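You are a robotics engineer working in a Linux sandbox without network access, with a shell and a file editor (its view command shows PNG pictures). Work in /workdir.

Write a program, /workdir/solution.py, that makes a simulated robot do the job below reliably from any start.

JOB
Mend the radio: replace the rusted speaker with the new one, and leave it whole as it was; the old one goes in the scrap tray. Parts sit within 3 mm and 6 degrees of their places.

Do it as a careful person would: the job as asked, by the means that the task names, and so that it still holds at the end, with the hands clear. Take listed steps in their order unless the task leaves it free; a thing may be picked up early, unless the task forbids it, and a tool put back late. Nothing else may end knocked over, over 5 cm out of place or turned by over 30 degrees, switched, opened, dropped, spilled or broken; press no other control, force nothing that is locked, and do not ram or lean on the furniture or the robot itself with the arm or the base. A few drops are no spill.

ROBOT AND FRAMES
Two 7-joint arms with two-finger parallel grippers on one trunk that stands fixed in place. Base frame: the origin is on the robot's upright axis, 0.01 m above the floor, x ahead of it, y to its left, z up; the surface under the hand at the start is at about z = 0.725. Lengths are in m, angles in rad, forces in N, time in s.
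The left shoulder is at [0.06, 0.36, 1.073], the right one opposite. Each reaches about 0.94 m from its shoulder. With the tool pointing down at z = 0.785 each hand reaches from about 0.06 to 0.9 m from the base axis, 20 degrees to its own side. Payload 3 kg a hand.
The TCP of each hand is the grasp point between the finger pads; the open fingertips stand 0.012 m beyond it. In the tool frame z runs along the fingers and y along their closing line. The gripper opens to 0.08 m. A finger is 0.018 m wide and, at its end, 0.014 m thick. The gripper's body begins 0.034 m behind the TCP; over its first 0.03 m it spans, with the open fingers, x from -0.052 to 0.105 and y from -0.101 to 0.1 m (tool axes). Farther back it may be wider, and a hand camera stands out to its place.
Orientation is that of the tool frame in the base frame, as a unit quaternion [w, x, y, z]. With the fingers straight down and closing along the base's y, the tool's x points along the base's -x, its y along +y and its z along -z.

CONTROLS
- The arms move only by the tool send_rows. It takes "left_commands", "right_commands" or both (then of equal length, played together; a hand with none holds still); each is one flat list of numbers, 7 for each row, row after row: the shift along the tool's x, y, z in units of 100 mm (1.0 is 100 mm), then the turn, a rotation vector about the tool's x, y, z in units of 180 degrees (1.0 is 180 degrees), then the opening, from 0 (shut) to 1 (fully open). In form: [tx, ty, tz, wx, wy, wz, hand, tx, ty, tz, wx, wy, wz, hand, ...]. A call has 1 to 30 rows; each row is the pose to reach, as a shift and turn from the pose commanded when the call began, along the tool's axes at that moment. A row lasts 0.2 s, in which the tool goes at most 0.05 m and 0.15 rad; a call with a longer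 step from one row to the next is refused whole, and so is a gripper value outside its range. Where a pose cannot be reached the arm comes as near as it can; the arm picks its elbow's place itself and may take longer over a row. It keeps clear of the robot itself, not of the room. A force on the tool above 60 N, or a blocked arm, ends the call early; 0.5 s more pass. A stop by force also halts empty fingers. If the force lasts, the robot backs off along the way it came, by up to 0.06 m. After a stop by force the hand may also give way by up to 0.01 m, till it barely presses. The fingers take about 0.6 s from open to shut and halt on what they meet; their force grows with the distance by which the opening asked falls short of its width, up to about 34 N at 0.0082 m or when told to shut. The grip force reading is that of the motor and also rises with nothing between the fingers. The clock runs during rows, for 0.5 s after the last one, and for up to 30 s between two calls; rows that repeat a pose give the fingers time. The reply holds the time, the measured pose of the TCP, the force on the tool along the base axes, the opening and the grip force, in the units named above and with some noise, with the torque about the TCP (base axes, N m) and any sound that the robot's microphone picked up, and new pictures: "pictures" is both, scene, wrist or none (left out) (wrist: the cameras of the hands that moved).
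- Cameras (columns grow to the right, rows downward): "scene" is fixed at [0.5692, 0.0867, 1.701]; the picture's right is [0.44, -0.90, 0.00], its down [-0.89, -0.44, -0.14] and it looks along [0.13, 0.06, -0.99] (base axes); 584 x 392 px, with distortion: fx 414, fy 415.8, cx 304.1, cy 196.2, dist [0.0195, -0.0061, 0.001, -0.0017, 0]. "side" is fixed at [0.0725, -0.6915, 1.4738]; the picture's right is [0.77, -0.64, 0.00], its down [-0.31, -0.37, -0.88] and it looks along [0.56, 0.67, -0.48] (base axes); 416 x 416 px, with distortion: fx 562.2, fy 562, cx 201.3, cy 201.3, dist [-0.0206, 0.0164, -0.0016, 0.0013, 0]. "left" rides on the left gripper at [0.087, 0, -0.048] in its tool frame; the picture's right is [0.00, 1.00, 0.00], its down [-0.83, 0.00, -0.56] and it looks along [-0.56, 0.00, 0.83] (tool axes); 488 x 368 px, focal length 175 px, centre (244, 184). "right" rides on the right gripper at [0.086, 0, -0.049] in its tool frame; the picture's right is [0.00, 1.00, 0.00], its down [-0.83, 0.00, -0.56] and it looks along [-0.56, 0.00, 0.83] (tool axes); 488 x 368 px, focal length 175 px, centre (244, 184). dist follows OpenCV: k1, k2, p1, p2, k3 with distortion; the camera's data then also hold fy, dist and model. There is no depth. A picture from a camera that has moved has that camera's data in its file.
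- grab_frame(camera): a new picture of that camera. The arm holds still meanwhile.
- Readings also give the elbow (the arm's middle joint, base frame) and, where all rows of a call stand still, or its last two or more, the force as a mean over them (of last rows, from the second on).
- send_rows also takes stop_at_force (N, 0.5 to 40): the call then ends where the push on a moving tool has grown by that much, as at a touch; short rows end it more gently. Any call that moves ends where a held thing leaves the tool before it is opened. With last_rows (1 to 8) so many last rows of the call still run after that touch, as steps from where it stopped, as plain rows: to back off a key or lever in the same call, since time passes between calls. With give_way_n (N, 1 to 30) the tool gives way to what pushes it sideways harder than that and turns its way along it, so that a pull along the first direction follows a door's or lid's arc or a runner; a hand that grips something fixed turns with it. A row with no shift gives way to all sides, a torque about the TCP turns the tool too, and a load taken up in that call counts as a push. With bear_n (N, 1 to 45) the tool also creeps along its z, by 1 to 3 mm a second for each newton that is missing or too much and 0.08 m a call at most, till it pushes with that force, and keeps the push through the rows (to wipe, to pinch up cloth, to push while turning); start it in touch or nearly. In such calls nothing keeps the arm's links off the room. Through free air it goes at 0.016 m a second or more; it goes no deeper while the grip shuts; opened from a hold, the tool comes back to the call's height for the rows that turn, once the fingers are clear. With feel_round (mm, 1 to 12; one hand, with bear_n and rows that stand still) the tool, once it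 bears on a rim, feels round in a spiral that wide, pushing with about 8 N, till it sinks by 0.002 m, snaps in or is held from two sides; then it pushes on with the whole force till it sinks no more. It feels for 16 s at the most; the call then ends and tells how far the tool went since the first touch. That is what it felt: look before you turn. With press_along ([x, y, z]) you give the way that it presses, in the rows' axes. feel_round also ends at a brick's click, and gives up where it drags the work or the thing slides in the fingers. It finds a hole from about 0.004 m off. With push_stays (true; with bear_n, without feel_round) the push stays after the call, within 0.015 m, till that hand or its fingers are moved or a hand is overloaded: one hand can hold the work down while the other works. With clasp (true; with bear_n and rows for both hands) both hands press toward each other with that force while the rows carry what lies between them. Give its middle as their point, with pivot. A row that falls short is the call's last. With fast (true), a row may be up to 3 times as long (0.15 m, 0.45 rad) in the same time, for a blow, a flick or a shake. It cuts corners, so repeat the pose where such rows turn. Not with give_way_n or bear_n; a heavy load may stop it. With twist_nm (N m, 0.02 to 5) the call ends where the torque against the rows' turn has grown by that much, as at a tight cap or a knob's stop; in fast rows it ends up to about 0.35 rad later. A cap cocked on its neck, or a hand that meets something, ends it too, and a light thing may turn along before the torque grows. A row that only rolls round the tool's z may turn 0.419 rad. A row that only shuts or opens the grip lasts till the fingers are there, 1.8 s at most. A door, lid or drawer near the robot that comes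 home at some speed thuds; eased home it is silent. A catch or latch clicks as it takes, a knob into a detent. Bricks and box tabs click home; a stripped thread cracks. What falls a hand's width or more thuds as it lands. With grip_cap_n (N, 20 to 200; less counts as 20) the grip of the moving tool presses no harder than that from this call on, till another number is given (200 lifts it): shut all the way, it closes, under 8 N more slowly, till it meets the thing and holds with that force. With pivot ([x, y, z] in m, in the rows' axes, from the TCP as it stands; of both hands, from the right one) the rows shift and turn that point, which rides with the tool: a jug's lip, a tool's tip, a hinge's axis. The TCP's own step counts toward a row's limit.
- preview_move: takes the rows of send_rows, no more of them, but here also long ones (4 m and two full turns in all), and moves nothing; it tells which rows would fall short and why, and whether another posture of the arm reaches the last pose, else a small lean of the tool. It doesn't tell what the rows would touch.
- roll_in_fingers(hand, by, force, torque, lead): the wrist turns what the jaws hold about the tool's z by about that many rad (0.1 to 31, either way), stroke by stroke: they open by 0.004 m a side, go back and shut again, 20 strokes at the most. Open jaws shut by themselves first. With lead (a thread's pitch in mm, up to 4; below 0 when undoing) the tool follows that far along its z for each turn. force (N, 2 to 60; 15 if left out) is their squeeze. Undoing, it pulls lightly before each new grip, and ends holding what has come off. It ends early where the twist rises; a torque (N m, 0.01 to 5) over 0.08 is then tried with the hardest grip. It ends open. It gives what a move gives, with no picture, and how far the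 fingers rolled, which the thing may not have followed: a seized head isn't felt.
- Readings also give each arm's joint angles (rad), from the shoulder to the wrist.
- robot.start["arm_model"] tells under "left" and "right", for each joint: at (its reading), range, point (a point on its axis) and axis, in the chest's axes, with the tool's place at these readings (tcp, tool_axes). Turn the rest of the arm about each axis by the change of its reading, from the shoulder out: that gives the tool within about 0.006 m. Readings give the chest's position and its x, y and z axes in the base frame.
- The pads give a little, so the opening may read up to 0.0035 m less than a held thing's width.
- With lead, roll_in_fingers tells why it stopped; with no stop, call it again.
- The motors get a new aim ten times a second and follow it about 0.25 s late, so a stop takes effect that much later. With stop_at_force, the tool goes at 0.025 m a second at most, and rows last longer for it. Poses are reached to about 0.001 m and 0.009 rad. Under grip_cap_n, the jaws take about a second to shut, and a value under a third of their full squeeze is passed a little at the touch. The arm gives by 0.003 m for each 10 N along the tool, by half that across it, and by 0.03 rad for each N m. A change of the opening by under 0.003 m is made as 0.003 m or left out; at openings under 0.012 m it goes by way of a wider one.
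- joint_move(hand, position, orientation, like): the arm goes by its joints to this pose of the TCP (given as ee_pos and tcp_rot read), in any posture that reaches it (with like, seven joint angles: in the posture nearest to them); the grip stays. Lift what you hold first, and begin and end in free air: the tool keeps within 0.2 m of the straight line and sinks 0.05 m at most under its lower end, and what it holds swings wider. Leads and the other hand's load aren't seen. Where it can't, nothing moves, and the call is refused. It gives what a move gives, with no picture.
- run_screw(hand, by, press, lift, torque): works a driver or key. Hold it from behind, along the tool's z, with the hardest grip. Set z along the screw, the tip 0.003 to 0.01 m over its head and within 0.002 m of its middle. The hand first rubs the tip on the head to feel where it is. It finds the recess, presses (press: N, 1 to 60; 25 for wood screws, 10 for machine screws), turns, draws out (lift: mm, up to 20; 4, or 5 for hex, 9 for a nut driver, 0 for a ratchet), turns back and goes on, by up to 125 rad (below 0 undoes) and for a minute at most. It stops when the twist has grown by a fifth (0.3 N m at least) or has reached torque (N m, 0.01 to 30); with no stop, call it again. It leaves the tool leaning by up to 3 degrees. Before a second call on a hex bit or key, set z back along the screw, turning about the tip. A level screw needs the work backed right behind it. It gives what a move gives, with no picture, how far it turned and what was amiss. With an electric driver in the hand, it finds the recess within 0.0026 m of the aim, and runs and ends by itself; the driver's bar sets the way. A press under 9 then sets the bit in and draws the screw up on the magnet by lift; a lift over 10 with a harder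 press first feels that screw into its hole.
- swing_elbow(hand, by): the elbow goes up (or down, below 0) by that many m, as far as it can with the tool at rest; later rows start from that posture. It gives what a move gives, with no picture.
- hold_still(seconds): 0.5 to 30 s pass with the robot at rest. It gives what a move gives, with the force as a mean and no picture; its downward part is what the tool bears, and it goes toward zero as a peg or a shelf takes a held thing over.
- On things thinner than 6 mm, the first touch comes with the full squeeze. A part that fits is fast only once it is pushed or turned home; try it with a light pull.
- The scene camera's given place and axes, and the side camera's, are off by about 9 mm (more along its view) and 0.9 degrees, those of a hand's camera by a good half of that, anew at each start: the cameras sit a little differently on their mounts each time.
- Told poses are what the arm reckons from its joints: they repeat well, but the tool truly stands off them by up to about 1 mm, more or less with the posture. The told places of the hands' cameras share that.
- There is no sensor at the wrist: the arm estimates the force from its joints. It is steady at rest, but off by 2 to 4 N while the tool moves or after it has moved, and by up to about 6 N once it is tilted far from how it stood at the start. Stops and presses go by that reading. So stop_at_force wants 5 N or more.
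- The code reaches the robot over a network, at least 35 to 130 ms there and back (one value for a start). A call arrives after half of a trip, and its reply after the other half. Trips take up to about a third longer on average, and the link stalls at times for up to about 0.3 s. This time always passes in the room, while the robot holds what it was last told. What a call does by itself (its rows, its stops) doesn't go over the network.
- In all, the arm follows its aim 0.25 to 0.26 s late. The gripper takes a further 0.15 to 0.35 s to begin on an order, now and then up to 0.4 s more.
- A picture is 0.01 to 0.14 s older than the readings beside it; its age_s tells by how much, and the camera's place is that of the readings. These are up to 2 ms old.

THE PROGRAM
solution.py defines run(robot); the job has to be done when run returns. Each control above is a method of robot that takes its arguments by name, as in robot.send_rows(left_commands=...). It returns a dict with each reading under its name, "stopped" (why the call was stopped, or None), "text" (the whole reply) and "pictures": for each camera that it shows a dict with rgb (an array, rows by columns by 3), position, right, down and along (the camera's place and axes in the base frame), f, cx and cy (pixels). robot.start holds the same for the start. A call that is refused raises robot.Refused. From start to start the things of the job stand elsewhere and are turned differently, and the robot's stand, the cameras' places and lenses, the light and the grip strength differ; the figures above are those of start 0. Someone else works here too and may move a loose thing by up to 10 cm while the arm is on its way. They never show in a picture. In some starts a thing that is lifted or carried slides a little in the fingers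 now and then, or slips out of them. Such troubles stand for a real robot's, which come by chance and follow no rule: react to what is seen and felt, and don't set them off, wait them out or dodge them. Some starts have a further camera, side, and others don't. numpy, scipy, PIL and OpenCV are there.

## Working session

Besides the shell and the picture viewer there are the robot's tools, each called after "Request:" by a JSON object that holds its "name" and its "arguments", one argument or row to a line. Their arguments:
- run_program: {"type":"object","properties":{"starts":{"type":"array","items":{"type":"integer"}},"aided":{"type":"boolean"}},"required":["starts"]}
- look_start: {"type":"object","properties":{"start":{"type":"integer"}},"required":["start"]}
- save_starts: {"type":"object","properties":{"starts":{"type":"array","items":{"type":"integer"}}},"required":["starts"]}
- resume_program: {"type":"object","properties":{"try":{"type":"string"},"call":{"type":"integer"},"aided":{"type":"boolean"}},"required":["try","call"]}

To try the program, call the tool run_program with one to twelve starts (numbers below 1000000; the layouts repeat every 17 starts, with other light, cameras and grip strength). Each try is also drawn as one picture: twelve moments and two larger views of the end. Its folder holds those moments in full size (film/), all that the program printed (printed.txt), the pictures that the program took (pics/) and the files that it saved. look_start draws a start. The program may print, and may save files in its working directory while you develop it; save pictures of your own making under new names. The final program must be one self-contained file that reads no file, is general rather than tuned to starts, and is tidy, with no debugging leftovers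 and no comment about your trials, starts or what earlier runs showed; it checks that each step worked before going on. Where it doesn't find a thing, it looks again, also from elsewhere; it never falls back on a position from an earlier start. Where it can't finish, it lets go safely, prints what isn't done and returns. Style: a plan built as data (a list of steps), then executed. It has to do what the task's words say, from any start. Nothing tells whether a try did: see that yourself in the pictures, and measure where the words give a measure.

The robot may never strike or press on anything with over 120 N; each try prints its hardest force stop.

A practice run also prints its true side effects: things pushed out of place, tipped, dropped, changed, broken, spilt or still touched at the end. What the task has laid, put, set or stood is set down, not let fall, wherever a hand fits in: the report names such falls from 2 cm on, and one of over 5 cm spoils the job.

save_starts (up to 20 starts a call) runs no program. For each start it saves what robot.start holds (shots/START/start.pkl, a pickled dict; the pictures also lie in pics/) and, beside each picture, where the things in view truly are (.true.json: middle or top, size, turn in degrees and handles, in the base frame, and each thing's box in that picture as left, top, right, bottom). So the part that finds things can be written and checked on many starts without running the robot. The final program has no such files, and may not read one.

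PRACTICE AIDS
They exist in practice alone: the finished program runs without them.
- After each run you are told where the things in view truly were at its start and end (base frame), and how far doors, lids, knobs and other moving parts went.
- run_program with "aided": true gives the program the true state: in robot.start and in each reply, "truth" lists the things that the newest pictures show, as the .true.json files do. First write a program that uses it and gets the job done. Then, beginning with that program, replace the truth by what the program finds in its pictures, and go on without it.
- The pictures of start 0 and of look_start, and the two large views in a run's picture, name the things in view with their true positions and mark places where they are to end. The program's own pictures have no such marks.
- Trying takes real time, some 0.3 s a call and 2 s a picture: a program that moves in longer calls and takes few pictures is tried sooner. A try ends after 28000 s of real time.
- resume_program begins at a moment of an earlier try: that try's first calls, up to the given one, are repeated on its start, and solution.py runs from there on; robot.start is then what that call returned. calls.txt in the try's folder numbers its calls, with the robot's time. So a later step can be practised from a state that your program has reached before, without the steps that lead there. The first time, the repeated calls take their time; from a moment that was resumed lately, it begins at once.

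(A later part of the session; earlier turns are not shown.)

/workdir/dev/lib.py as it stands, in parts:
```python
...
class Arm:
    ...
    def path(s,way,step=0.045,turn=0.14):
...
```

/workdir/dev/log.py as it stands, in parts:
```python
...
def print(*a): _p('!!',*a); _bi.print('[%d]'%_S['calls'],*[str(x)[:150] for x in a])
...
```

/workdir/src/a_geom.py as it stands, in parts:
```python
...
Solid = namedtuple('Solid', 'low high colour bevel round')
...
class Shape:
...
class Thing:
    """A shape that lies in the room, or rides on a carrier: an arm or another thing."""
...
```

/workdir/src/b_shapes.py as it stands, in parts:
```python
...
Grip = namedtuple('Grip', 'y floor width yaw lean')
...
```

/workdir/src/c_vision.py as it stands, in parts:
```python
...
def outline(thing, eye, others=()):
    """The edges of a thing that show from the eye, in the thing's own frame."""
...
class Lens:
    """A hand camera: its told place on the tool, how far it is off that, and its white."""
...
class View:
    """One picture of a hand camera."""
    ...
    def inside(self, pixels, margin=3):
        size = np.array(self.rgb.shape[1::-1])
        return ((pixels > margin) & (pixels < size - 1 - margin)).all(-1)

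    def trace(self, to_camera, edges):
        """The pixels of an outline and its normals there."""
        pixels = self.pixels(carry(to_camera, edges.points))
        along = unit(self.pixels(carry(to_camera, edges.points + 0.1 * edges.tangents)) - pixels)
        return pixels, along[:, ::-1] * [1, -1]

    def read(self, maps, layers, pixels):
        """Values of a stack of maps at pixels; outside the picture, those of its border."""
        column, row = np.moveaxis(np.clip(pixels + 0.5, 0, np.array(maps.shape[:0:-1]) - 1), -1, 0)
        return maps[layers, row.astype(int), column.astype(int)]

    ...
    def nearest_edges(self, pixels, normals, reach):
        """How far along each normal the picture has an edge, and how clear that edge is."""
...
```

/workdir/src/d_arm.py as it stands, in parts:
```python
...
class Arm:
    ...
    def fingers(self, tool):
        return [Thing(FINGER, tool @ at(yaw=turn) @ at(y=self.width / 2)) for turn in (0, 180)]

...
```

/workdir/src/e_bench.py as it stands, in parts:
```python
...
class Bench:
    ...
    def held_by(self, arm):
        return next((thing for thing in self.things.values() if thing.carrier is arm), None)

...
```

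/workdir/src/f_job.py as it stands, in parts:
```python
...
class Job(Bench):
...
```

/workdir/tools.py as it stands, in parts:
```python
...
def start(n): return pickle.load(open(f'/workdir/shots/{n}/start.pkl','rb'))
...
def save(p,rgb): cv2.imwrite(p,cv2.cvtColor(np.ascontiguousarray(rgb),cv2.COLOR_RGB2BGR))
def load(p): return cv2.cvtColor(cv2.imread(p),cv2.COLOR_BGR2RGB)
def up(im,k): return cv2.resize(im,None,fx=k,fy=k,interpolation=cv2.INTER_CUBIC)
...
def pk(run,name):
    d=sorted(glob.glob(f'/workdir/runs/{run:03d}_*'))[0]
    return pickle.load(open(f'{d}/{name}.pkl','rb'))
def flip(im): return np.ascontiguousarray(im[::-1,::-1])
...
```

```bash
cd /workdir && grep -v settle runs/023_start5/log.txt | cut -c1-210 | sed -n '1,75p'
```

```text
   0  == STEP survey t=0 real 0 cpu 0
   2   lens left [ 0.67  3.81  5.86 -0.   -0.03  0.04] [190.  200.5 178. ]
   3   lens right [-0.69  2.12 -6.13  0.    0.07  0.38] [208.  205.5 195. ]
   9  spot_radio v3 0.00 None
   9  spot_radio v4 1.53 ('(781.1 224.0 746.8 y-3.0 t0.0)', 0.96)
   9  spot_radio v5 0.00 None
  15  radio (783.6 222.2 742.3 y-2.6 t0.0) s 0.9927 lens [ 0.7   3.77  5.91 -0.03 -0.08 -0.01] TRUE d[-0.4 -0.9  0.6] yaw+0.4 tilt 0
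  15  spot_tray v3 ('(693.8 447.6 734.3 y86.8 t0.0)', array([60.47, 46.15, 22.  ]), 'TRUE d[0.8 0.6 1.3] yaw+89.8 tilt 0')
  17  found new speaker (679.9 -19.5 734.3 y-0.0 t0.0) e0.99 c0.59 TRUE d[-0.1  0.5  0.5] yaw+0.0 tilt 0
  17  == STEP choose places t=23 real 20 cpu 4
  17  == STEP make handy new speaker t=23 real 20 cpu 5
  17  == STEP radio to work place t=23 real 20 cpu 5
  19  track v10 radio True (783.5 222.2 742.3 y-2.6 t0.0) single [-0.15 -0.02  0.06  0.05] joint [-0.07  0.01  0.01] e0.86 c0.65 e0.86 c0.65 TRUE d[-0.4 -0.9  0.6] yaw+0.4 tilt 0
  22  grasp radio left (42, 23, 64, -90, 0) dw 0.4 off [ 0.55 -0.13  0.22]
  24  !! radio to work place: the radio does not lie in the fingers as it should
  28  held v12 radio wide [0.94 0.03 0.71 0.08 0.27 0.16] used [0.9  0.01 0.62 0.04 0.17 0.19] e0.69 c0.40 e0.71 c0.40 TRUE d[-1.1  0.5  0.2] yaw+0.3 tilt 0
  30  let_go radio (668.6 167.4 734.3 y-2.7 t0.0) held at [ 0.   -0.   -0.52  0.    0.12  0.  ] push -4.3
  40  radio (668.9 166.8 732.9 y-2.8 t0.0) s 0.9999 lens [ 0.84  4.43  5.31  0.52 -0.15  0.04] TRUE d[ 0.2  0.1 -0.6] yaw+0.2 tilt 0
  40  == STEP take out clip t=56 real 53 cpu 7
  42   track v17 radio True (669.0 166.7 732.9 y-2.8 t0.0) single [ 0.2  -0.21  0.08  0.09] joint [ 0.07 -0.04  0.04] e0.91 c0.79 e0.92 c0.80 TRUE d[ 0.2  0.  -0.6] yaw+0.2 tilt 0
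  49   touch_down right dz 0.3
  57   grasp clip left (45.6, 1, 26.2, -90, 22) dw 0.2 off [-0.25  0.36 -0.52]
  62   bear_down right 36.2 
  65       text: ['heard: pop']
  69   held v18 clip wide [-1.33  0.04  2.31 -0.02 -1.47 -0.12] used [-1.33  0.04  2.31 -0.02 -1.47 -0.12] e0.74 c0.35 TRUE d[-0.6 -2.9 -1.1] yaw+0.2 tilt 0
  69  POP clip -4.0
  71  held v19 clip wide [-2.18 -0.13 -0.46  0.07  1.15  0.4 ] used [-2.18 -0.13 -0.46  0.07  1.15  0.4 ] e0.82 c0.34 TRUE d[-1.3 -4.8 -1.7] yaw-0.2 tilt 2
  73  let_go clip (596.9 367.9 732.9 y-2.6 t0.0) held at [ 0.    0.   -0.99 -0.06 -0.25  0.  ] push 2.2
  76  track v20 clip True (597.6 371.7 732.9 y-3.0 t0.0) single [ 0.49  3.77  0.05 -0.41] joint [ 0.49  3.85 -0.41] e0.97 c0.74 e0.97 c0.76 TRUE d[-0.4 -1.3 -0.3] yaw-0.0 tilt 0
  76  == STEP take out battery t=110 real 112 cpu 8
  78   track v21 radio True (669.7 166.5 732.9 y-2.7 t0.0) single [ 0.79 -0.22  0.06  0.07] joint [ 0.79 -0.22  0.07] e0.90 c0.79 e0.90 c0.80 TRUE d[-0.1 -0.2 -0.6] yaw+0.3 tilt 0
  84   touch_down left dz -0.6
  88   grasp battery right (-15, 5, 58, 90, 15) dw -0.5 off [ 0.26 -0.39  0.24]
  92   bear_down left 37.1 
  95       text: ['heard: pop']
  99   held v22 battery wide [ 0.5  -0.07 -1.44  0.02 -0.69  0.34] used [ 0.5  -0.07 -1.44  0.02 -0.69  0.34] e0.82 c0.84 TRUE d[ 0.4 -1.3  0.8] yaw-0.0 tilt 0
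  99  POP battery -4.3
 101  held v23 battery wide [ 0.18 -0.02 -0.04 -0.01 -0.06  0.12] used [ 0.11 -0.02 -0.01 -0.   -0.04  0.11] e0.78 c0.79 e0.78 c0.79 TRUE d[-0.  -1.   1.5] yaw+0.3 tilt 1
 103  let_go battery (602.4 -6.5 732.9 y-2.6 t0.0) held at [0.   0.   0.85 0.64 0.06 0.  ] push 3.5
 106  track v24 battery True (602.0 -6.7 732.9 y-2.0 t0.0) single [-0.39 -0.18  0.13  0.64] joint [-0.37 -0.27  0.6 ] e0.59 c0.92 e0.59 c0.92 TRUE d[ 0.  -1.7 -0.5] yaw+0.0 tilt 0
 106  == STEP take out chassis t=158 real 155 cpu 9
 108   track v25 radio True (669.8 166.9 732.9 y-3.1 t0.0) single [ 0.03  0.47  0.11 -0.41] joint [ 0.02  0.43 -0.41] e0.93 c0.79 e0.93 c0.79 TRUE d[ 0.3  0.2 -0.6] yaw-0.1 tilt 0
 116   touch_down right dz -0.3
 124   grasp chassis left (47, 7, 28, -90, 25) dw 0.4 off [-0.07  0.32 -0.37]
 129   bear_down right 36.9 
 134       text: ['heard: pop']
 138   held v26 chassis wide [ 0.33  0.04 -0.85 -0.03  3.26  0.05] used [ 0.33  0.04 -0.85 -0.03  3.26  0.05] e0.97 c0.72 TRUE d[-0.4  0.7  0.7] yaw-0.1 tilt 3
 138  POP chassis -12.1
 140  held v27 chassis wide [-0.04  0.01 -0.01  0.   -0.12 -0.  ] used [-0.02  0.01 -0.02  0.   -0.02 -0.01] e1.00 c0.63 e1.00 c0.63 TRUE d[-0.6  0.6 -0. ] yaw-0.2 tilt 0
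 142  let_go chassis (676.3 609.1 732.9 y-2.3 t0.0) held at [ 0.    0.    0.2   0.48 -0.01 -0.  ] push 1.0
 145  track v28 chassis True (676.4 607.9 732.9 y-2.2 t0.0) single [ 0.05 -1.47  0.26  0.11] joint [ 0.08 -1.19  0.06] e0.98 c0.82 e0.98 c0.82 TRUE d[ 0.4 -0.1 -0.2] yaw-0.2 tilt 0
 145  == STEP take out can t=212 real 208 cpu 10
 147  track v29 radio True (669.8 167.9 732.9 y-3.1 t0.0) single [ 0.    1.   -0.04  0.04] joint [0.01 1.   0.04] e0.91 c0.65 e0.91 c0.66 TRUE d[-0.6  0.2 -0.6] yaw-0.1 tilt 0
 147  track v29 can True (669.8 167.4 751.7 y-3.0 t0.0) single [-0.   -0.49  0.02  0.07] joint [-0.02 -0.49  0.06] e0.87 c0.81 e0.85 c0.81 TRUE d[-0.2 -0.6 -0.9] yaw-0.0 tilt 0
 155  grasp can left (0, 0.5, 33.8, 0, 0) dw 0.4 off [0.24 0.88 0.18]
 157  held v30 can wide [ 1.34 -0.01 -1.78  0.02  1.33 -0.1 ] used [ 1.34 -0.01 -1.78  0.02  1.33 -0.1 ] e0.93 c0.79 TRUE d[-1.8 -0.3  1.5] yaw+0.1 tilt 0
 159  held v31 can wide [-0.4   0.03  0.28  0.02 -0.34 -0.04] used [-0.04  0.01  0.01  0.    0.01 -0.06] e0.99 c0.69 e0.94 c0.66 TRUE d[-2.2 -0.3  1.4] yaw-0.2 tilt 2
 161  let_go can (781.6 393.8 732.9 y-2.2 t0.0) held at [ 0.   -0.    2.09  0.23 -0.5  -0.  ] push 0.9
 164  track v32 can True (782.6 393.1 732.9 y-2.5 t0.0) single [ 1.02 -0.62  0.04 -0.39] joint [ 0.98 -0.62 -0.26] e0.95 c0.81 e0.95 c0.78 TRUE d[-0.4 -0.9 -0.8] yaw-0.5 tilt 0
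 164  == STEP take out board t=236 real 226 cpu 11
 166  track v33 radio True (670.0 167.9 732.9 y-3.0 t0.0) single [ 0.16  0.01 -0.09  0.06] joint [0.19 0.01 0.05] e0.91 c0.73 e0.91 c0.73 TRUE d[-0.5  0.2 -0.6] yaw-0.0 tilt 0
 166  track v33 board True (669.5 166.6 749.7 y-3.1 t0.0) single [-0.42 -1.34  0.08 -0.12] joint [-0.5  -1.36 -0.12] e0.88 c0.83 e0.88 c0.83 TRUE d[-0.5 -0.4 -0.9] yaw-0.1 tilt 0
 171  grasp board left (0, 2, 28.2, 0, 0) dw -0.5 off [0.06 0.66 0.77]
 173  held v34 board wide [-0.48  0.12 -0.71 -0.11  0.81 -0.13] used [-0.67  0.19 -0.56 -0.04  0.27 -0.09] e0.89 c0.78 e0.88 c0.75 TRUE d[-0.3  0.1 -0.2] yaw-0.0 tilt 1
 175  held v35 board wide [-0.02 -0.09 -0.05  0.03  0.33  0.09] used [-0.03 -0.11 -0.04  0.01  0.14  0.11] e0.90 c0.78 e0.91 c0.77 TRUE d[-0.4 -0.5 -0.8] yaw-0.8 tilt 1
 177  let_go board (813.1 505.2 732.9 y-2.8 t0.0) held at [-0.    0.   -0.23 -0.08 -0.06  0.  ] push -0.2
 180  track v36 board True (812.8 504.5 732.9 y-2.4 t0.0) single [-0.41 -0.7  -0.25  0.4 ] joint [-0.33 -0.71  0.41] e0.98 c0.87 e0.99 c0.86 TRUE d[-0.2 -0.5  0.2] yaw-0.4 tilt 0
 180  == STEP take out ring t=259 real 245 cpu 12
 182  track v37 radio True (670.2 167.7 732.9 y-3.0 t0.0) single [ 0.19 -0.17 -0.06  0.01] joint [ 0.21 -0.17  0.01] e0.90 c0.79 e0.89 c0.79 TRUE d[-0.3 -0.  -0.6] yaw-0.0 tilt 0
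 182  track v37 ring True (668.4 136.9 739.8 y-3.0 t0.0) single [-0.21  0.16  0.04 -0.  ] joint [-0.23  0.16 -0.  ] e0.96 c0.63 e0.96 c0.62 TRUE d[-0.6 -0.1 -0.4] yaw+0.0 tilt 0
 190  grasp ring left (0, 1.8, 30, 0, 0) dw -0.2 off [-0.15  0.46 -0.1 ]
 192  held v38 ring wide [-2.05  0.16  1.03 -0.01 -1.89 -0.  ] used [-2.05  0.16  1.03 -0.01 -1.89 -0.  ] e0.91 c0.83 TRUE d[ 1.5 -0.6 -1.5] yaw+0.0 tilt 0
 194  held v39 ring wide [ 2.47 -0.13 -1.68 -0.01  1.19  0.01] used [ 2.47 -0.13 -1.68 -0.01  1.19  0.01] e0.95 c0.74 TRUE d[-0.8 -0.6 -0.1] yaw+0.0 tilt 2
 196  let_go ring (589.5 264.7 732.9 y-2.6 t0.0) held at [ 0.    0.    0.56  0.34 -0.12 -0.  ] push 1.6
 199  track v40 ring True (589.9 264.3 732.9 y-2.6 t0.0) single [ 0.53 -0.38  0.05  0.  ] joint [ 0.5  -0.38  0.  ] e0.97 c0.90 e0.97 c0.90 TRUE d[-0.1 -0.7 -0.3] yaw+0.0 tilt 0
```

```bash
cd /workdir && grep -E 'settle|lower_into' runs/023_start5/log.txt | cut -c1-190; sed -n '/STEP scrap/,/STEP put in can/p' runs/023_start5/log.txt | grep -v settle | cut -c1-200; tail -5 runs/023_start5/calls.txt | cut -c1-300
```

```text
  20   settle left 0 [ 0.25 -0.02  0.12  0.08 -0.08  0.1 ] aim [ 0.25 -0.02  0.12  0.08 -0.08  0.1 ] spare 74
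  48    settle right 2 [ 0.15  0.08  0.88 -0.07 -0.07  0.3 ] aim [ 1.52  0.71  2.19 -0.41 -0.06  0.09] spare 49
  55    settle left 5 [ 0.11 -0.07 -0.91  0.   -0.15 -0.19] aim [ 0.77 -0.04 -0.19  0.08 -0.13 -0.31] spare 185
  83    settle left 1 [-0.01 -0.31 -0.98  0.29 -0.09 -0.05] aim [ 0.69 -0.55 -0.86  0.49 -0.15 -0.09] spare 182
  86    settle right 1 [ 0.34 -0.19  0.11  0.12  0.2  -0.  ] aim [ 0.98 -1.26  0.21  0.2   0.34 -0.01] spare 56
 115    settle right 3 [ 0.09 -0.4  -0.62 -0.01  0.23  0.06] aim [ 1.15 -1.93 -0.4   0.04  0.5   0.05] spare 71
 122    settle left 5 [ 0.86  0.18 -0.26  0.07 -0.01  0.2 ] aim [ 0.49 -0.92  0.26  0.26 -0.32  0.38] spare 181
 153   settle left 5 [ 0.41  0.17  0.45  0.11 -0.12  0.04] aim [ 1.45 -1.   -2.26  0.44  0.19  0.16] spare 161
 169   settle left 2 [ 0.04  0.16 -0.36 -0.11  0.    0.06] aim [ 1.29 -0.59 -2.14 -0.03  0.32  0.13] spare 160
 188   settle left 5 [-0.31  1.17  0.4  -0.23 -0.11  0.16] aim [ 1.48 -0.   -2.17  0.02  0.21  0.32] spare 150
 204   settle left 2 [ 0.06  0.09 -0.25 -0.11  0.    0.1 ] aim [ 1.63 -1.12 -0.62  0.14  0.56  0.23] spare 150
 226   settle left 5 [-0.06 -0.58 -0.35 -0.11  0.   -0.13] aim [ 2.29 -0.84 -1.95 -0.02  0.4  -0.19] spare 73
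 239   settle left 5 [ 0.25  0.35  0.57  0.19 -0.13  0.09] aim [ 1.55 -0.19 -0.94  0.49  0.29  0.18] spare 146
 240  lower_into new speaker True touch at [ 1.17 -0.37  0.16  0.08  0.02  0.09]
 248   settle left 1 [ 0.09  0.33 -0.04  0.16  0.21 -0.06] aim [ 1.46 -0.42 -0.03  0.28  0.35 -0.09] spare 285
 261   settle left 5 [-0.09  0.84  0.17  0.54 -0.03 -0.11] aim [ 1.8  -0.2  -0.36  0.37  0.33 -0.09] spare 186
 262  lower_into ring True touch at [ 0.77 -0.63 -0.47  0.55  0.03  0.01]
 274   settle left 5 [-0.15 -0.25 -0.19  0.    0.11  0.21] aim [ 1.01 -0.91  1.53  0.09  0.59  0.37] spare 32
 287   settle left 5 [ 0.67 -0.7  -0.48  0.14 -0.08  0.  ] aim [ 2.31 -0.52 -0.88  0.39  0.15  0.25] spare 163
 288  lower_into board True touch at [0.97 0.35 0.13 0.14 0.07 0.  ]
 297   settle left 2 [-0.01  0.22  0.31 -0.12 -0.11  0.15] aim [ 1.7  -0.8   1.72  0.21  0.36  0.37] spare 75
 199  == STEP scrap old speaker t=282 real 263 cpu 13
 201  track v41 radio True (670.0 167.9 732.9 y-3.0 t0.0) single [-0.34  0.21 -0.19  0.07] joint [-0.29  0.22  0.06] e0.90 c0.81 e0.90 c0.81 TRUE d[-0.6  0.2 -0.6] yaw+0.0 tilt 0
 201  track v41 old speaker True (668.5 137.1 735.8 y-3.0 t0.0) single [0.2  0.19 0.01 0.  ] joint [ 0.18  0.2  -0.  ] e0.92 c0.90 e0.93 c0.90 TRUE d[-0.5  0.1 -1. ] yaw+0.0 tilt 0
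 206  grasp old speaker left (0, 4, 21.7, 0, 0) dw -0.1 off [-0.35 -0.09  0.79]
 208  held v42 old speaker wide [ 3.51  0.01 -1.03 -0.   -6.17 -0.  ] used [ 3.51  0.01 -1.03 -0.   -6.17 -0.  ] e0.72 c0.89 TRUE d[-2.8 -0.8  1.1] yaw+0.0 tilt 0
 210  spot_tray v43 ('(690.0 446.0 732.9 y90.0 t0.0)', array([60., 44., 22.]), 'TRUE d[-3.  -1.  -0.1] yaw-87.0 tilt 0')
 212  held v44 old speaker wide [-3.2   0.05  0.95  0.    5.09  0.01] used [-3.2   0.05  0.95  0.    5.09  0.01] e0.76 c0.94 TRUE d[ 0.1 -0.9 -0.6] yaw+0.0 tilt 6
 214  let_go old speaker (691.7 446.3 736.9 y0.3 t0.0) held at [ 0.    0.    0.27  0.46 -0.28 -0.  ] push 0.2
 218  track v45 old speaker True (691.4 446.9 736.9 y0.3 t0.0) single [-0.28  0.64  0.04 -0.  ] joint [-0.28  0.64 -0.  ] e0.93 c0.97 e0.93 c0.97 TRUE d[-0.6 -1.1 -0.9] yaw+0.0 tilt 0
 218  == STEP put in new speaker t=307 real 281 cpu 14
 220  track v46 new speaker True (678.3 -19.9 734.3 y-3.0 t0.0) single [-1.53 -0.47 -0.01 -0.  ] joint [-1.53 -0.47 -0.  ] e0.98 c0.61 e0.98 c0.61 TRUE d[-1.7  0.1  0.5] yaw+0.0 tilt 0
 228  grasp new speaker left (0, 4, 21.7, 0, 0) dw -0.4 off [ 0.04 -0.68  0.29]
 230  held v47 new speaker wide [-0.97 -0.01  0.95 -0.   -1.09 -0.  ] used [ 0.05 -0.03  0.08  0.    0.01 -0.  ] e0.90 c0.61 e0.90 c0.61 TRUE d[-1.9 -0.3  0.6] yaw+0.0 tilt 0
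 232  held v48 new speaker wide [-1.16 -0.02  1.   -0.   -1.38 -0.  ] used [-1.16 -0.02  1.   -0.   -1.38 -0.  ] e0.87 c0.62 TRUE d[ 0.9  0.4 -0.4] yaw+0.0 tilt 0
 232  track v48 radio True (669.8 167.5 732.9 y-3.0 t0.0) single [-0.13 -0.44 -0.03  0.01] joint [-0.12 -0.43  0.01] e0.91 c0.72 e0.91 c0.72 TRUE d[-0.8 -0.2 -0.6] yaw+0.0 tilt 0
 240  lower_into new speaker True touch at [ 1.17 -0.37  0.16  0.08  0.02  0.09]
 240  let_go new speaker (668.2 136.3 735.9 y-3.0 t0.0) held at [ 1.17 -0.37  0.16  0.08  0.02  0.09] push 0.5
 244  track v49 radio True (669.5 167.6 732.9 y-3.2 t0.0) single [-0.31  0.02 -0.18 -0.22] joint [-0.32  0.06 -0.22] e0.87 c0.78 e0.87 c0.79 TRUE d[-0.9 -0.1 -0.6] yaw-0.2 tilt 0
 244  track v49 new speaker True (668.9 135.8 735.9 y-3.2 t0.0) single [ 1.2  -0.45  0.03 -0.  ] joint [ 1.2  -0.44 -0.  ] e1.00 c0.57 e1.00 c0.57 TRUE d[-1.1 -0.2 -0.9] yaw+0.0 tilt 0
 244  == STEP put in ring t=336 real 302 cpu 15
 246  track v50 ring True (589.9 264.4 732.9 y-3.2 t0.0) single [-0.01  0.25  0.03  0.  ] joint [-0.02  0.12  0.  ] e0.97 c0.90 e0.97 c0.90 TRUE d[-0.1 -0.6 -0.3] yaw+0.0 tilt 0
 250  grasp ring left (0, 1.8, 30, 0, 10) dw -0.2 off [ 0.15  0.23 -0.26]
 252  held v51 ring wide [-2.27 -0.08  1.64 -0.01 -2.33  0.01] used [-2.27 -0.08  1.64 -0.01 -2.33  0.01] e0.92 c0.71 TRUE d[ 2.  -0.7 -0.8] yaw+0.0 tilt 0
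 254  held v52 ring wide [-0.06 -0.01 -0.44  0.01  4.53 -0.01] used [-0.06 -0.01 -0.44  0.01  4.53 -0.01] e0.83 c0.67 TRUE d[ 1.9 -0.  -1.1] yaw+0.0 tilt 2
 254  track v52 radio True (670.1 167.2 732.9 y-2.9 t0.0) single [ 0.71 -0.37  0.09  0.22] joint [ 0.68 -0.36  0.23] e0.92 c0.77 e0.92 c0.78 TRUE d[-0.5 -0.5 -0.6] yaw+0.1 tilt 0
 262  lower_into ring True touch at [ 0.77 -0.63 -0.47  0.55  0.03  0.01]
 262  let_go ring (669.7 135.4 739.9 y-2.9 t0.0) held at [ 0.77 -0.63 -0.47  0.55  0.03  0.01] push 0.8
 266  track v53 radio True (669.9 166.8 732.9 y-3.0 t0.0) single [-0.23 -0.43  0.05 -0.06] joint [-0.22 -0.44 -0.06] e0.92 c0.84 e0.92 c0.84 TRUE d[-0.7  0.  -0.6] yaw-0.0 tilt 0
 266  track v53 ring True (667.9 135.1 739.9 y-3.0 t0.0) single [-1.54  0.03  0.04  0.  ] joint [-1.55  0.04  0.  ] e0.99 c0.56 e0.99 c0.56 TRUE d[-0.1 -0.9 -0.3] yaw+0.0 tilt 0
 266  == STEP put in board t=362 real 323 cpu 16
 268  track v54 board True (812.7 504.4 732.9 y-2.4 t0.0) single [ 0.09 -0.21  0.03  0.02] joint [-0.03 -0.1  -0.02] e0.96 c0.89 e0.93 c0.87 TRUE d[-0.3 -0.6  0.2] yaw-0.4 tilt 0
 276  grasp board left (0, 2, 28.2, 0, 0) dw -0.5 off [ 0.24 -0.37  0.05]
 278  held v55 board wide [-0.42 -0.09  0.3   0.21  0.66 -0.34] used [-0.27 -0.31  0.22  0.08  0.21 -0.31] e0.78 c0.82 e0.79 c0.81 TRUE d[ 0.2 -1.5 -0.6] yaw-0.2 tilt 0
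 280  held v56 board wide [-0.07  0.11  0.08  0.06  0.48 -0.13] used [-0.07  0.07  0.06  0.02  0.21 -0.13] e0.90 c0.82 e0.89 c0.81 TRUE d[-0.4 -1.  -0.4] yaw+0.1 tilt 1
 280  track v56 radio True (670.1 166.9 732.9 y-2.9 t0.0) single [0.18 0.15 0.02 0.12] joint [0.17 0.15 0.13] e0.94 c0.67 e0.94 c0.66 TRUE d[-0.6  0.2 -0.6] yaw+0.1 tilt 0
 288  lower_into board True touch at [0.97 0.35 0.13 0.14 0.07 0.  ]
 288  let_go board (670.1 166.9 749.9 y-2.9 t0.0) held at [0.97 0.35 0.13 0.14 0.07 0.  ] push 0.4
 292  track v57 radio True (670.2 167.6 732.9 y-3.2 t0.0) single [ 0.44  0.79 -0.11 -0.15] joint [ 0.05  0.75 -0.36] e0.86 c0.63 e0.87 c0.62 TRUE d[-0.2 -0.1 -0.6] yaw-0.2 tilt 0
 292  track v57 board True (670.5 168.2 749.9 y-3.3 t0.0) single [ 0.34  0.55  0.08 -0.08] joint [ 0.32  0.54 -0.08] e0.73 c0.64 e0.73 c0.64 TRUE d[-0.5  0.2 -0.8] yaw-0.3 tilt 0
 292  == STEP put in can t=393 real 349 cpu 17
308 412.1 s send_rows
309 412.9 s send_rows
310 413.7 s send_rows
311 414.5 s send_rows
312 415.3 s send_rows
```

```bash
cd /workdir && python3 -c "
import pickle
d=pickle.load(open('runs/023_start5/v039.pkl','rb'))
for k,v in d['truth'].items(): print(v)
print({k:v for k,v in d['pic'].items() if k!='rgb'})
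"; du -sh runs; df -h /workdir | tail -1
```

```text
{'name': 'new speaker', 'centre': [0.68, -0.02, 0.74], 'size': [0.041, 0.041, 0.013], 'yaw': -125.0, 'tilt': 0, 'foot_top_z': [0.733, 0.746]}
{'name': 'speaker retainer', 'centre': [0.587, 0.265, 0.772], 'size': [0.041, 0.041, 0.01], 'yaw': -92.0, 'tilt': 2, 'foot_top_z': [0.766, 0.777]}
{'name': 'circuit board', 'centre': [0.813, 0.505, 0.738], 'size': [0.136, 0.057, 0.011], 'yaw': -92.0, 'tilt': 0, 'foot_top_z': [0.733, 0.744]}
{'name': 'shield can', 'centre': [0.783, 0.394, 0.739], 'size': [0.035, 0.028, 0.011], 'yaw': -92.0, 'tilt': 0, 'foot_top_z': [0.733, 0.744]}
{'name': 'radio chassis', 'centre': [0.676, 0.608, 0.743], 'size': [0.137, 0.058, 0.02], 'yaw': -92.0, 'tilt': 0, 'foot_top_z': [0.733, 0.753]}
{'name': 'flat battery pack', 'centre': [0.602, -0.005, 0.742], 'size': [0.087, 0.057, 0.017], 'yaw': -92.0, 'tilt': 0, 'foot_top_z': [0.733, 0.75]}
{'name': 'belt clip', 'centre': [0.598, 0.373, 0.739], 'size': [0.112, 0.026, 0.012], 'yaw': -93.0, 'tilt': 0, 'foot_top_z': [0.733, 0.745]}
{'name': 'radio housing', 'centre': [0.672, 0.221, 0.763], 'size': [0.25, 0.067, 0.059], 'yaw': -93.0, 'tilt': 0, 'foot_top_z': [0.733, 0.792]}
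{'name': 'scrap tray', 'centre': [0.693, 0.447, 0.744], 'size': [0.119, 0.091, 0.022], 'yaw': -93.0, 'tilt': 0, 'foot_top_z': [0.733, 0.755]}
{'name': 'log book', 'centre': [0.588, -0.259, 0.742], 'size': [0.072, 0.048, 0.018], 'yaw': -89.0, 'tilt': 0, 'foot_top_z': [0.733, 0.751]}
{'name': 'yellow t-shirt', 'centre': [0.771, -0.396, 0.738], 'corners': [[0.605, -0.765, 0.737], [0.972, -0.624, 0.735], [0.994, -0.127, 0.735], [0.683, -0.116, 0.746]], 'top_z': 0.754, 'own_corners': [[0.994, -0.127, 0.735], [0.972, -0.624, 0.735], [0.631, -0.758, 0.736], [0.932, -0.106, 0.736]], 'lies_open': 0.61, 'neck': [0.901, -0.49, 0.739]}
{'name': 'radio service leaflet', 'centre': [0.976, 0.146, 0.861], 'size': [0.405, 0.186, 0.256], 'yaw': -81.0, 'tilt': 0, 'foot_top_z': [0.733, 0.989]}
{'position': array([0.5015, 0.2669, 0.8319]), 'right': array([0.0464, 0.999 , 0.0011]), 'down': array([ 0.8431, -0.0398,  0.5362]), 'along': array([ 0.5357, -0.024 , -0.844 ]), 'f': 175.4, 'cx': 244.0, 'cy': 184.0, 'age_s': 0.046}
252M	runs
/dev/vda        252G  1.8G   80G   3% /
```

```bash
cd /workdir && cat > dev/vis.py <<'EOF'
import sys; sys.path.insert(0,'/workdir')
from tools import *
for f in sorted(glob.glob('/workdir/src/[a-z]_*.py')): exec(compile(open(f).read(),f,'exec'))
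exec(open('/workdir/dev/restore.py').read())
np.set_printoptions(precision=2,suppress=True,linewidth=190)
def overlay(view,items,k=3,crop=True,gamma=0.75,pad=12):
    """items: (to_camera, outline)"""
    im=(255*np.clip(view.rgb/230.,0,1)**gamma).astype(np.uint8); im=up(im,k); allp=[]
    for fr,e in items:
        if not len(e.points): continue
        px,n=view.trace(fr,e); gap,cl=view.nearest_edges(px,n,2); allp.append(px[view.inside(px)])
        for p,g,c,w in zip(px,gap,cl,e.weights):
            col=(255,0,255) if c<0.3 else (0,255,0) if abs(g)<0.4 else (255,255,0) if abs(g)<0.9 else (255,0,0)
            q=((p+0.5)*k-0.5)*16
            if np.abs(q).max()<1e6: cv2.circle(im,(int(q[0]),int(q[1])),22 if w==1 else 14,col,-1,cv2.LINE_AA,4)
    if crop and allp and len(np.concatenate(allp)):
        a=np.concatenate(allp); lo=np.maximum(a.min(0)-pad,0)*k; hi=(a.max(0)+pad)*k
        im=im[int(lo[1]):int(hi[1]),int(lo[0]):int(hi[0])]
    return flip(im)
def show(view,things,k=3,**kw):
    return overlay(view,[(inv(view.camera)@t.frame,outline(t,view.eye,view.hands+[o for o in things if o is not t])) for t in things],k,**kw)
def pack(ims,W=1500):
    rows=[];cur=[];w=0
    for i in ims:
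        if w+i.shape[1]>W and cur: rows.append(cur);cur=[];w=0
        cur.append(i);w+=i.shape[1]+4
    rows.append(cur)
    H=sum(max(i.shape[0] for i in r)+4 for r in rows); Wm=max(sum(i.shape[1]+4 for i in r) for r in rows)
    G=np.zeros((H,Wm,3),np.uint8);y=0
    for r in rows:
        x=0
        for i in r: G[y:y+i.shape[0],x:x+i.shape[1]]=i; x+=i.shape[1]+4
        y+=max(i.shape[0] for i in r)+4
    return G
class _Fake: start=start(0)
def moment(run,n):
    """job and view as they were at picture n of a run"""
    d=pk(run,'v%03d'%n); job=_restore(Job(_Fake),d['state']); pic=dict(d['pic']); pic['rgb']=cv2.imdecode(pic['rgb'],1)
    arm=getattr(job,d['side']); view=View(pic,arm.lens); other=job.right if arm is job.left else job.left
    view.hands=arm.fingers(view.tool)+other.fingers(other.pose); view.width=arm.width; view.truth=d['truth']; view.arm=arm; view.n=n; view.call=d['call']
    return job,view
def nviews(run): return len(glob.glob(f'/workdir/runs/{run:03d}_*/v*.pkl'))
EOF
cat > dev/restore.py <<'EOF'
def _restore(job,s):
    job.table=s['table']; job.bare=np.unpackbits(s['bare'])[:job.bare.size].reshape(job.bare.shape)>0
    job.snapped=list(s['snapped']); job.places=dict(s['places'])
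    for side,a in s['arms'].items():
        arm=getattr(job,side); arm.pose,arm.aim,arm.width,arm.opening=a['pose'],a['aim'],a['width'],a['opening']
        if a['lens']: arm.lens=Lens(a['lens']['mount']); vars(arm.lens).update(a['lens'])
    job.grips={getattr(job,k):Grip(*g) for k,g in s['grips'].items()}
    job.things={n:Thing(Shape(*[Solid(*x) for x in t['solids']]),t['offset'],t['scale'],n) for n,t in s['things'].items()}
    for n,t in s['things'].items():
        c=t['carrier']; job.things[n].carrier=c and (job.things[c] if c in job.things else getattr(job,c)); job.things[n].lost=t['lost']
        vars(job.things[n]).update(t.get('extra',{}))
    job.radio=job.things.get('radio'); job.tray=job.things.get('tray')
    return job
EOF
cat > dev/g1.py <<'EOF'
from vis import *
ims=[]
for n in (11,12,18,19,30,38,42,47,51):
    job,v=moment(23,n); t=job.held_by(v.arm); ims.append(show(v,[t],2 if n<20 else 3))
save('tmp/a.png',pack(ims))
EOF
python3 dev/g1.py
```

```text
(no output)
```

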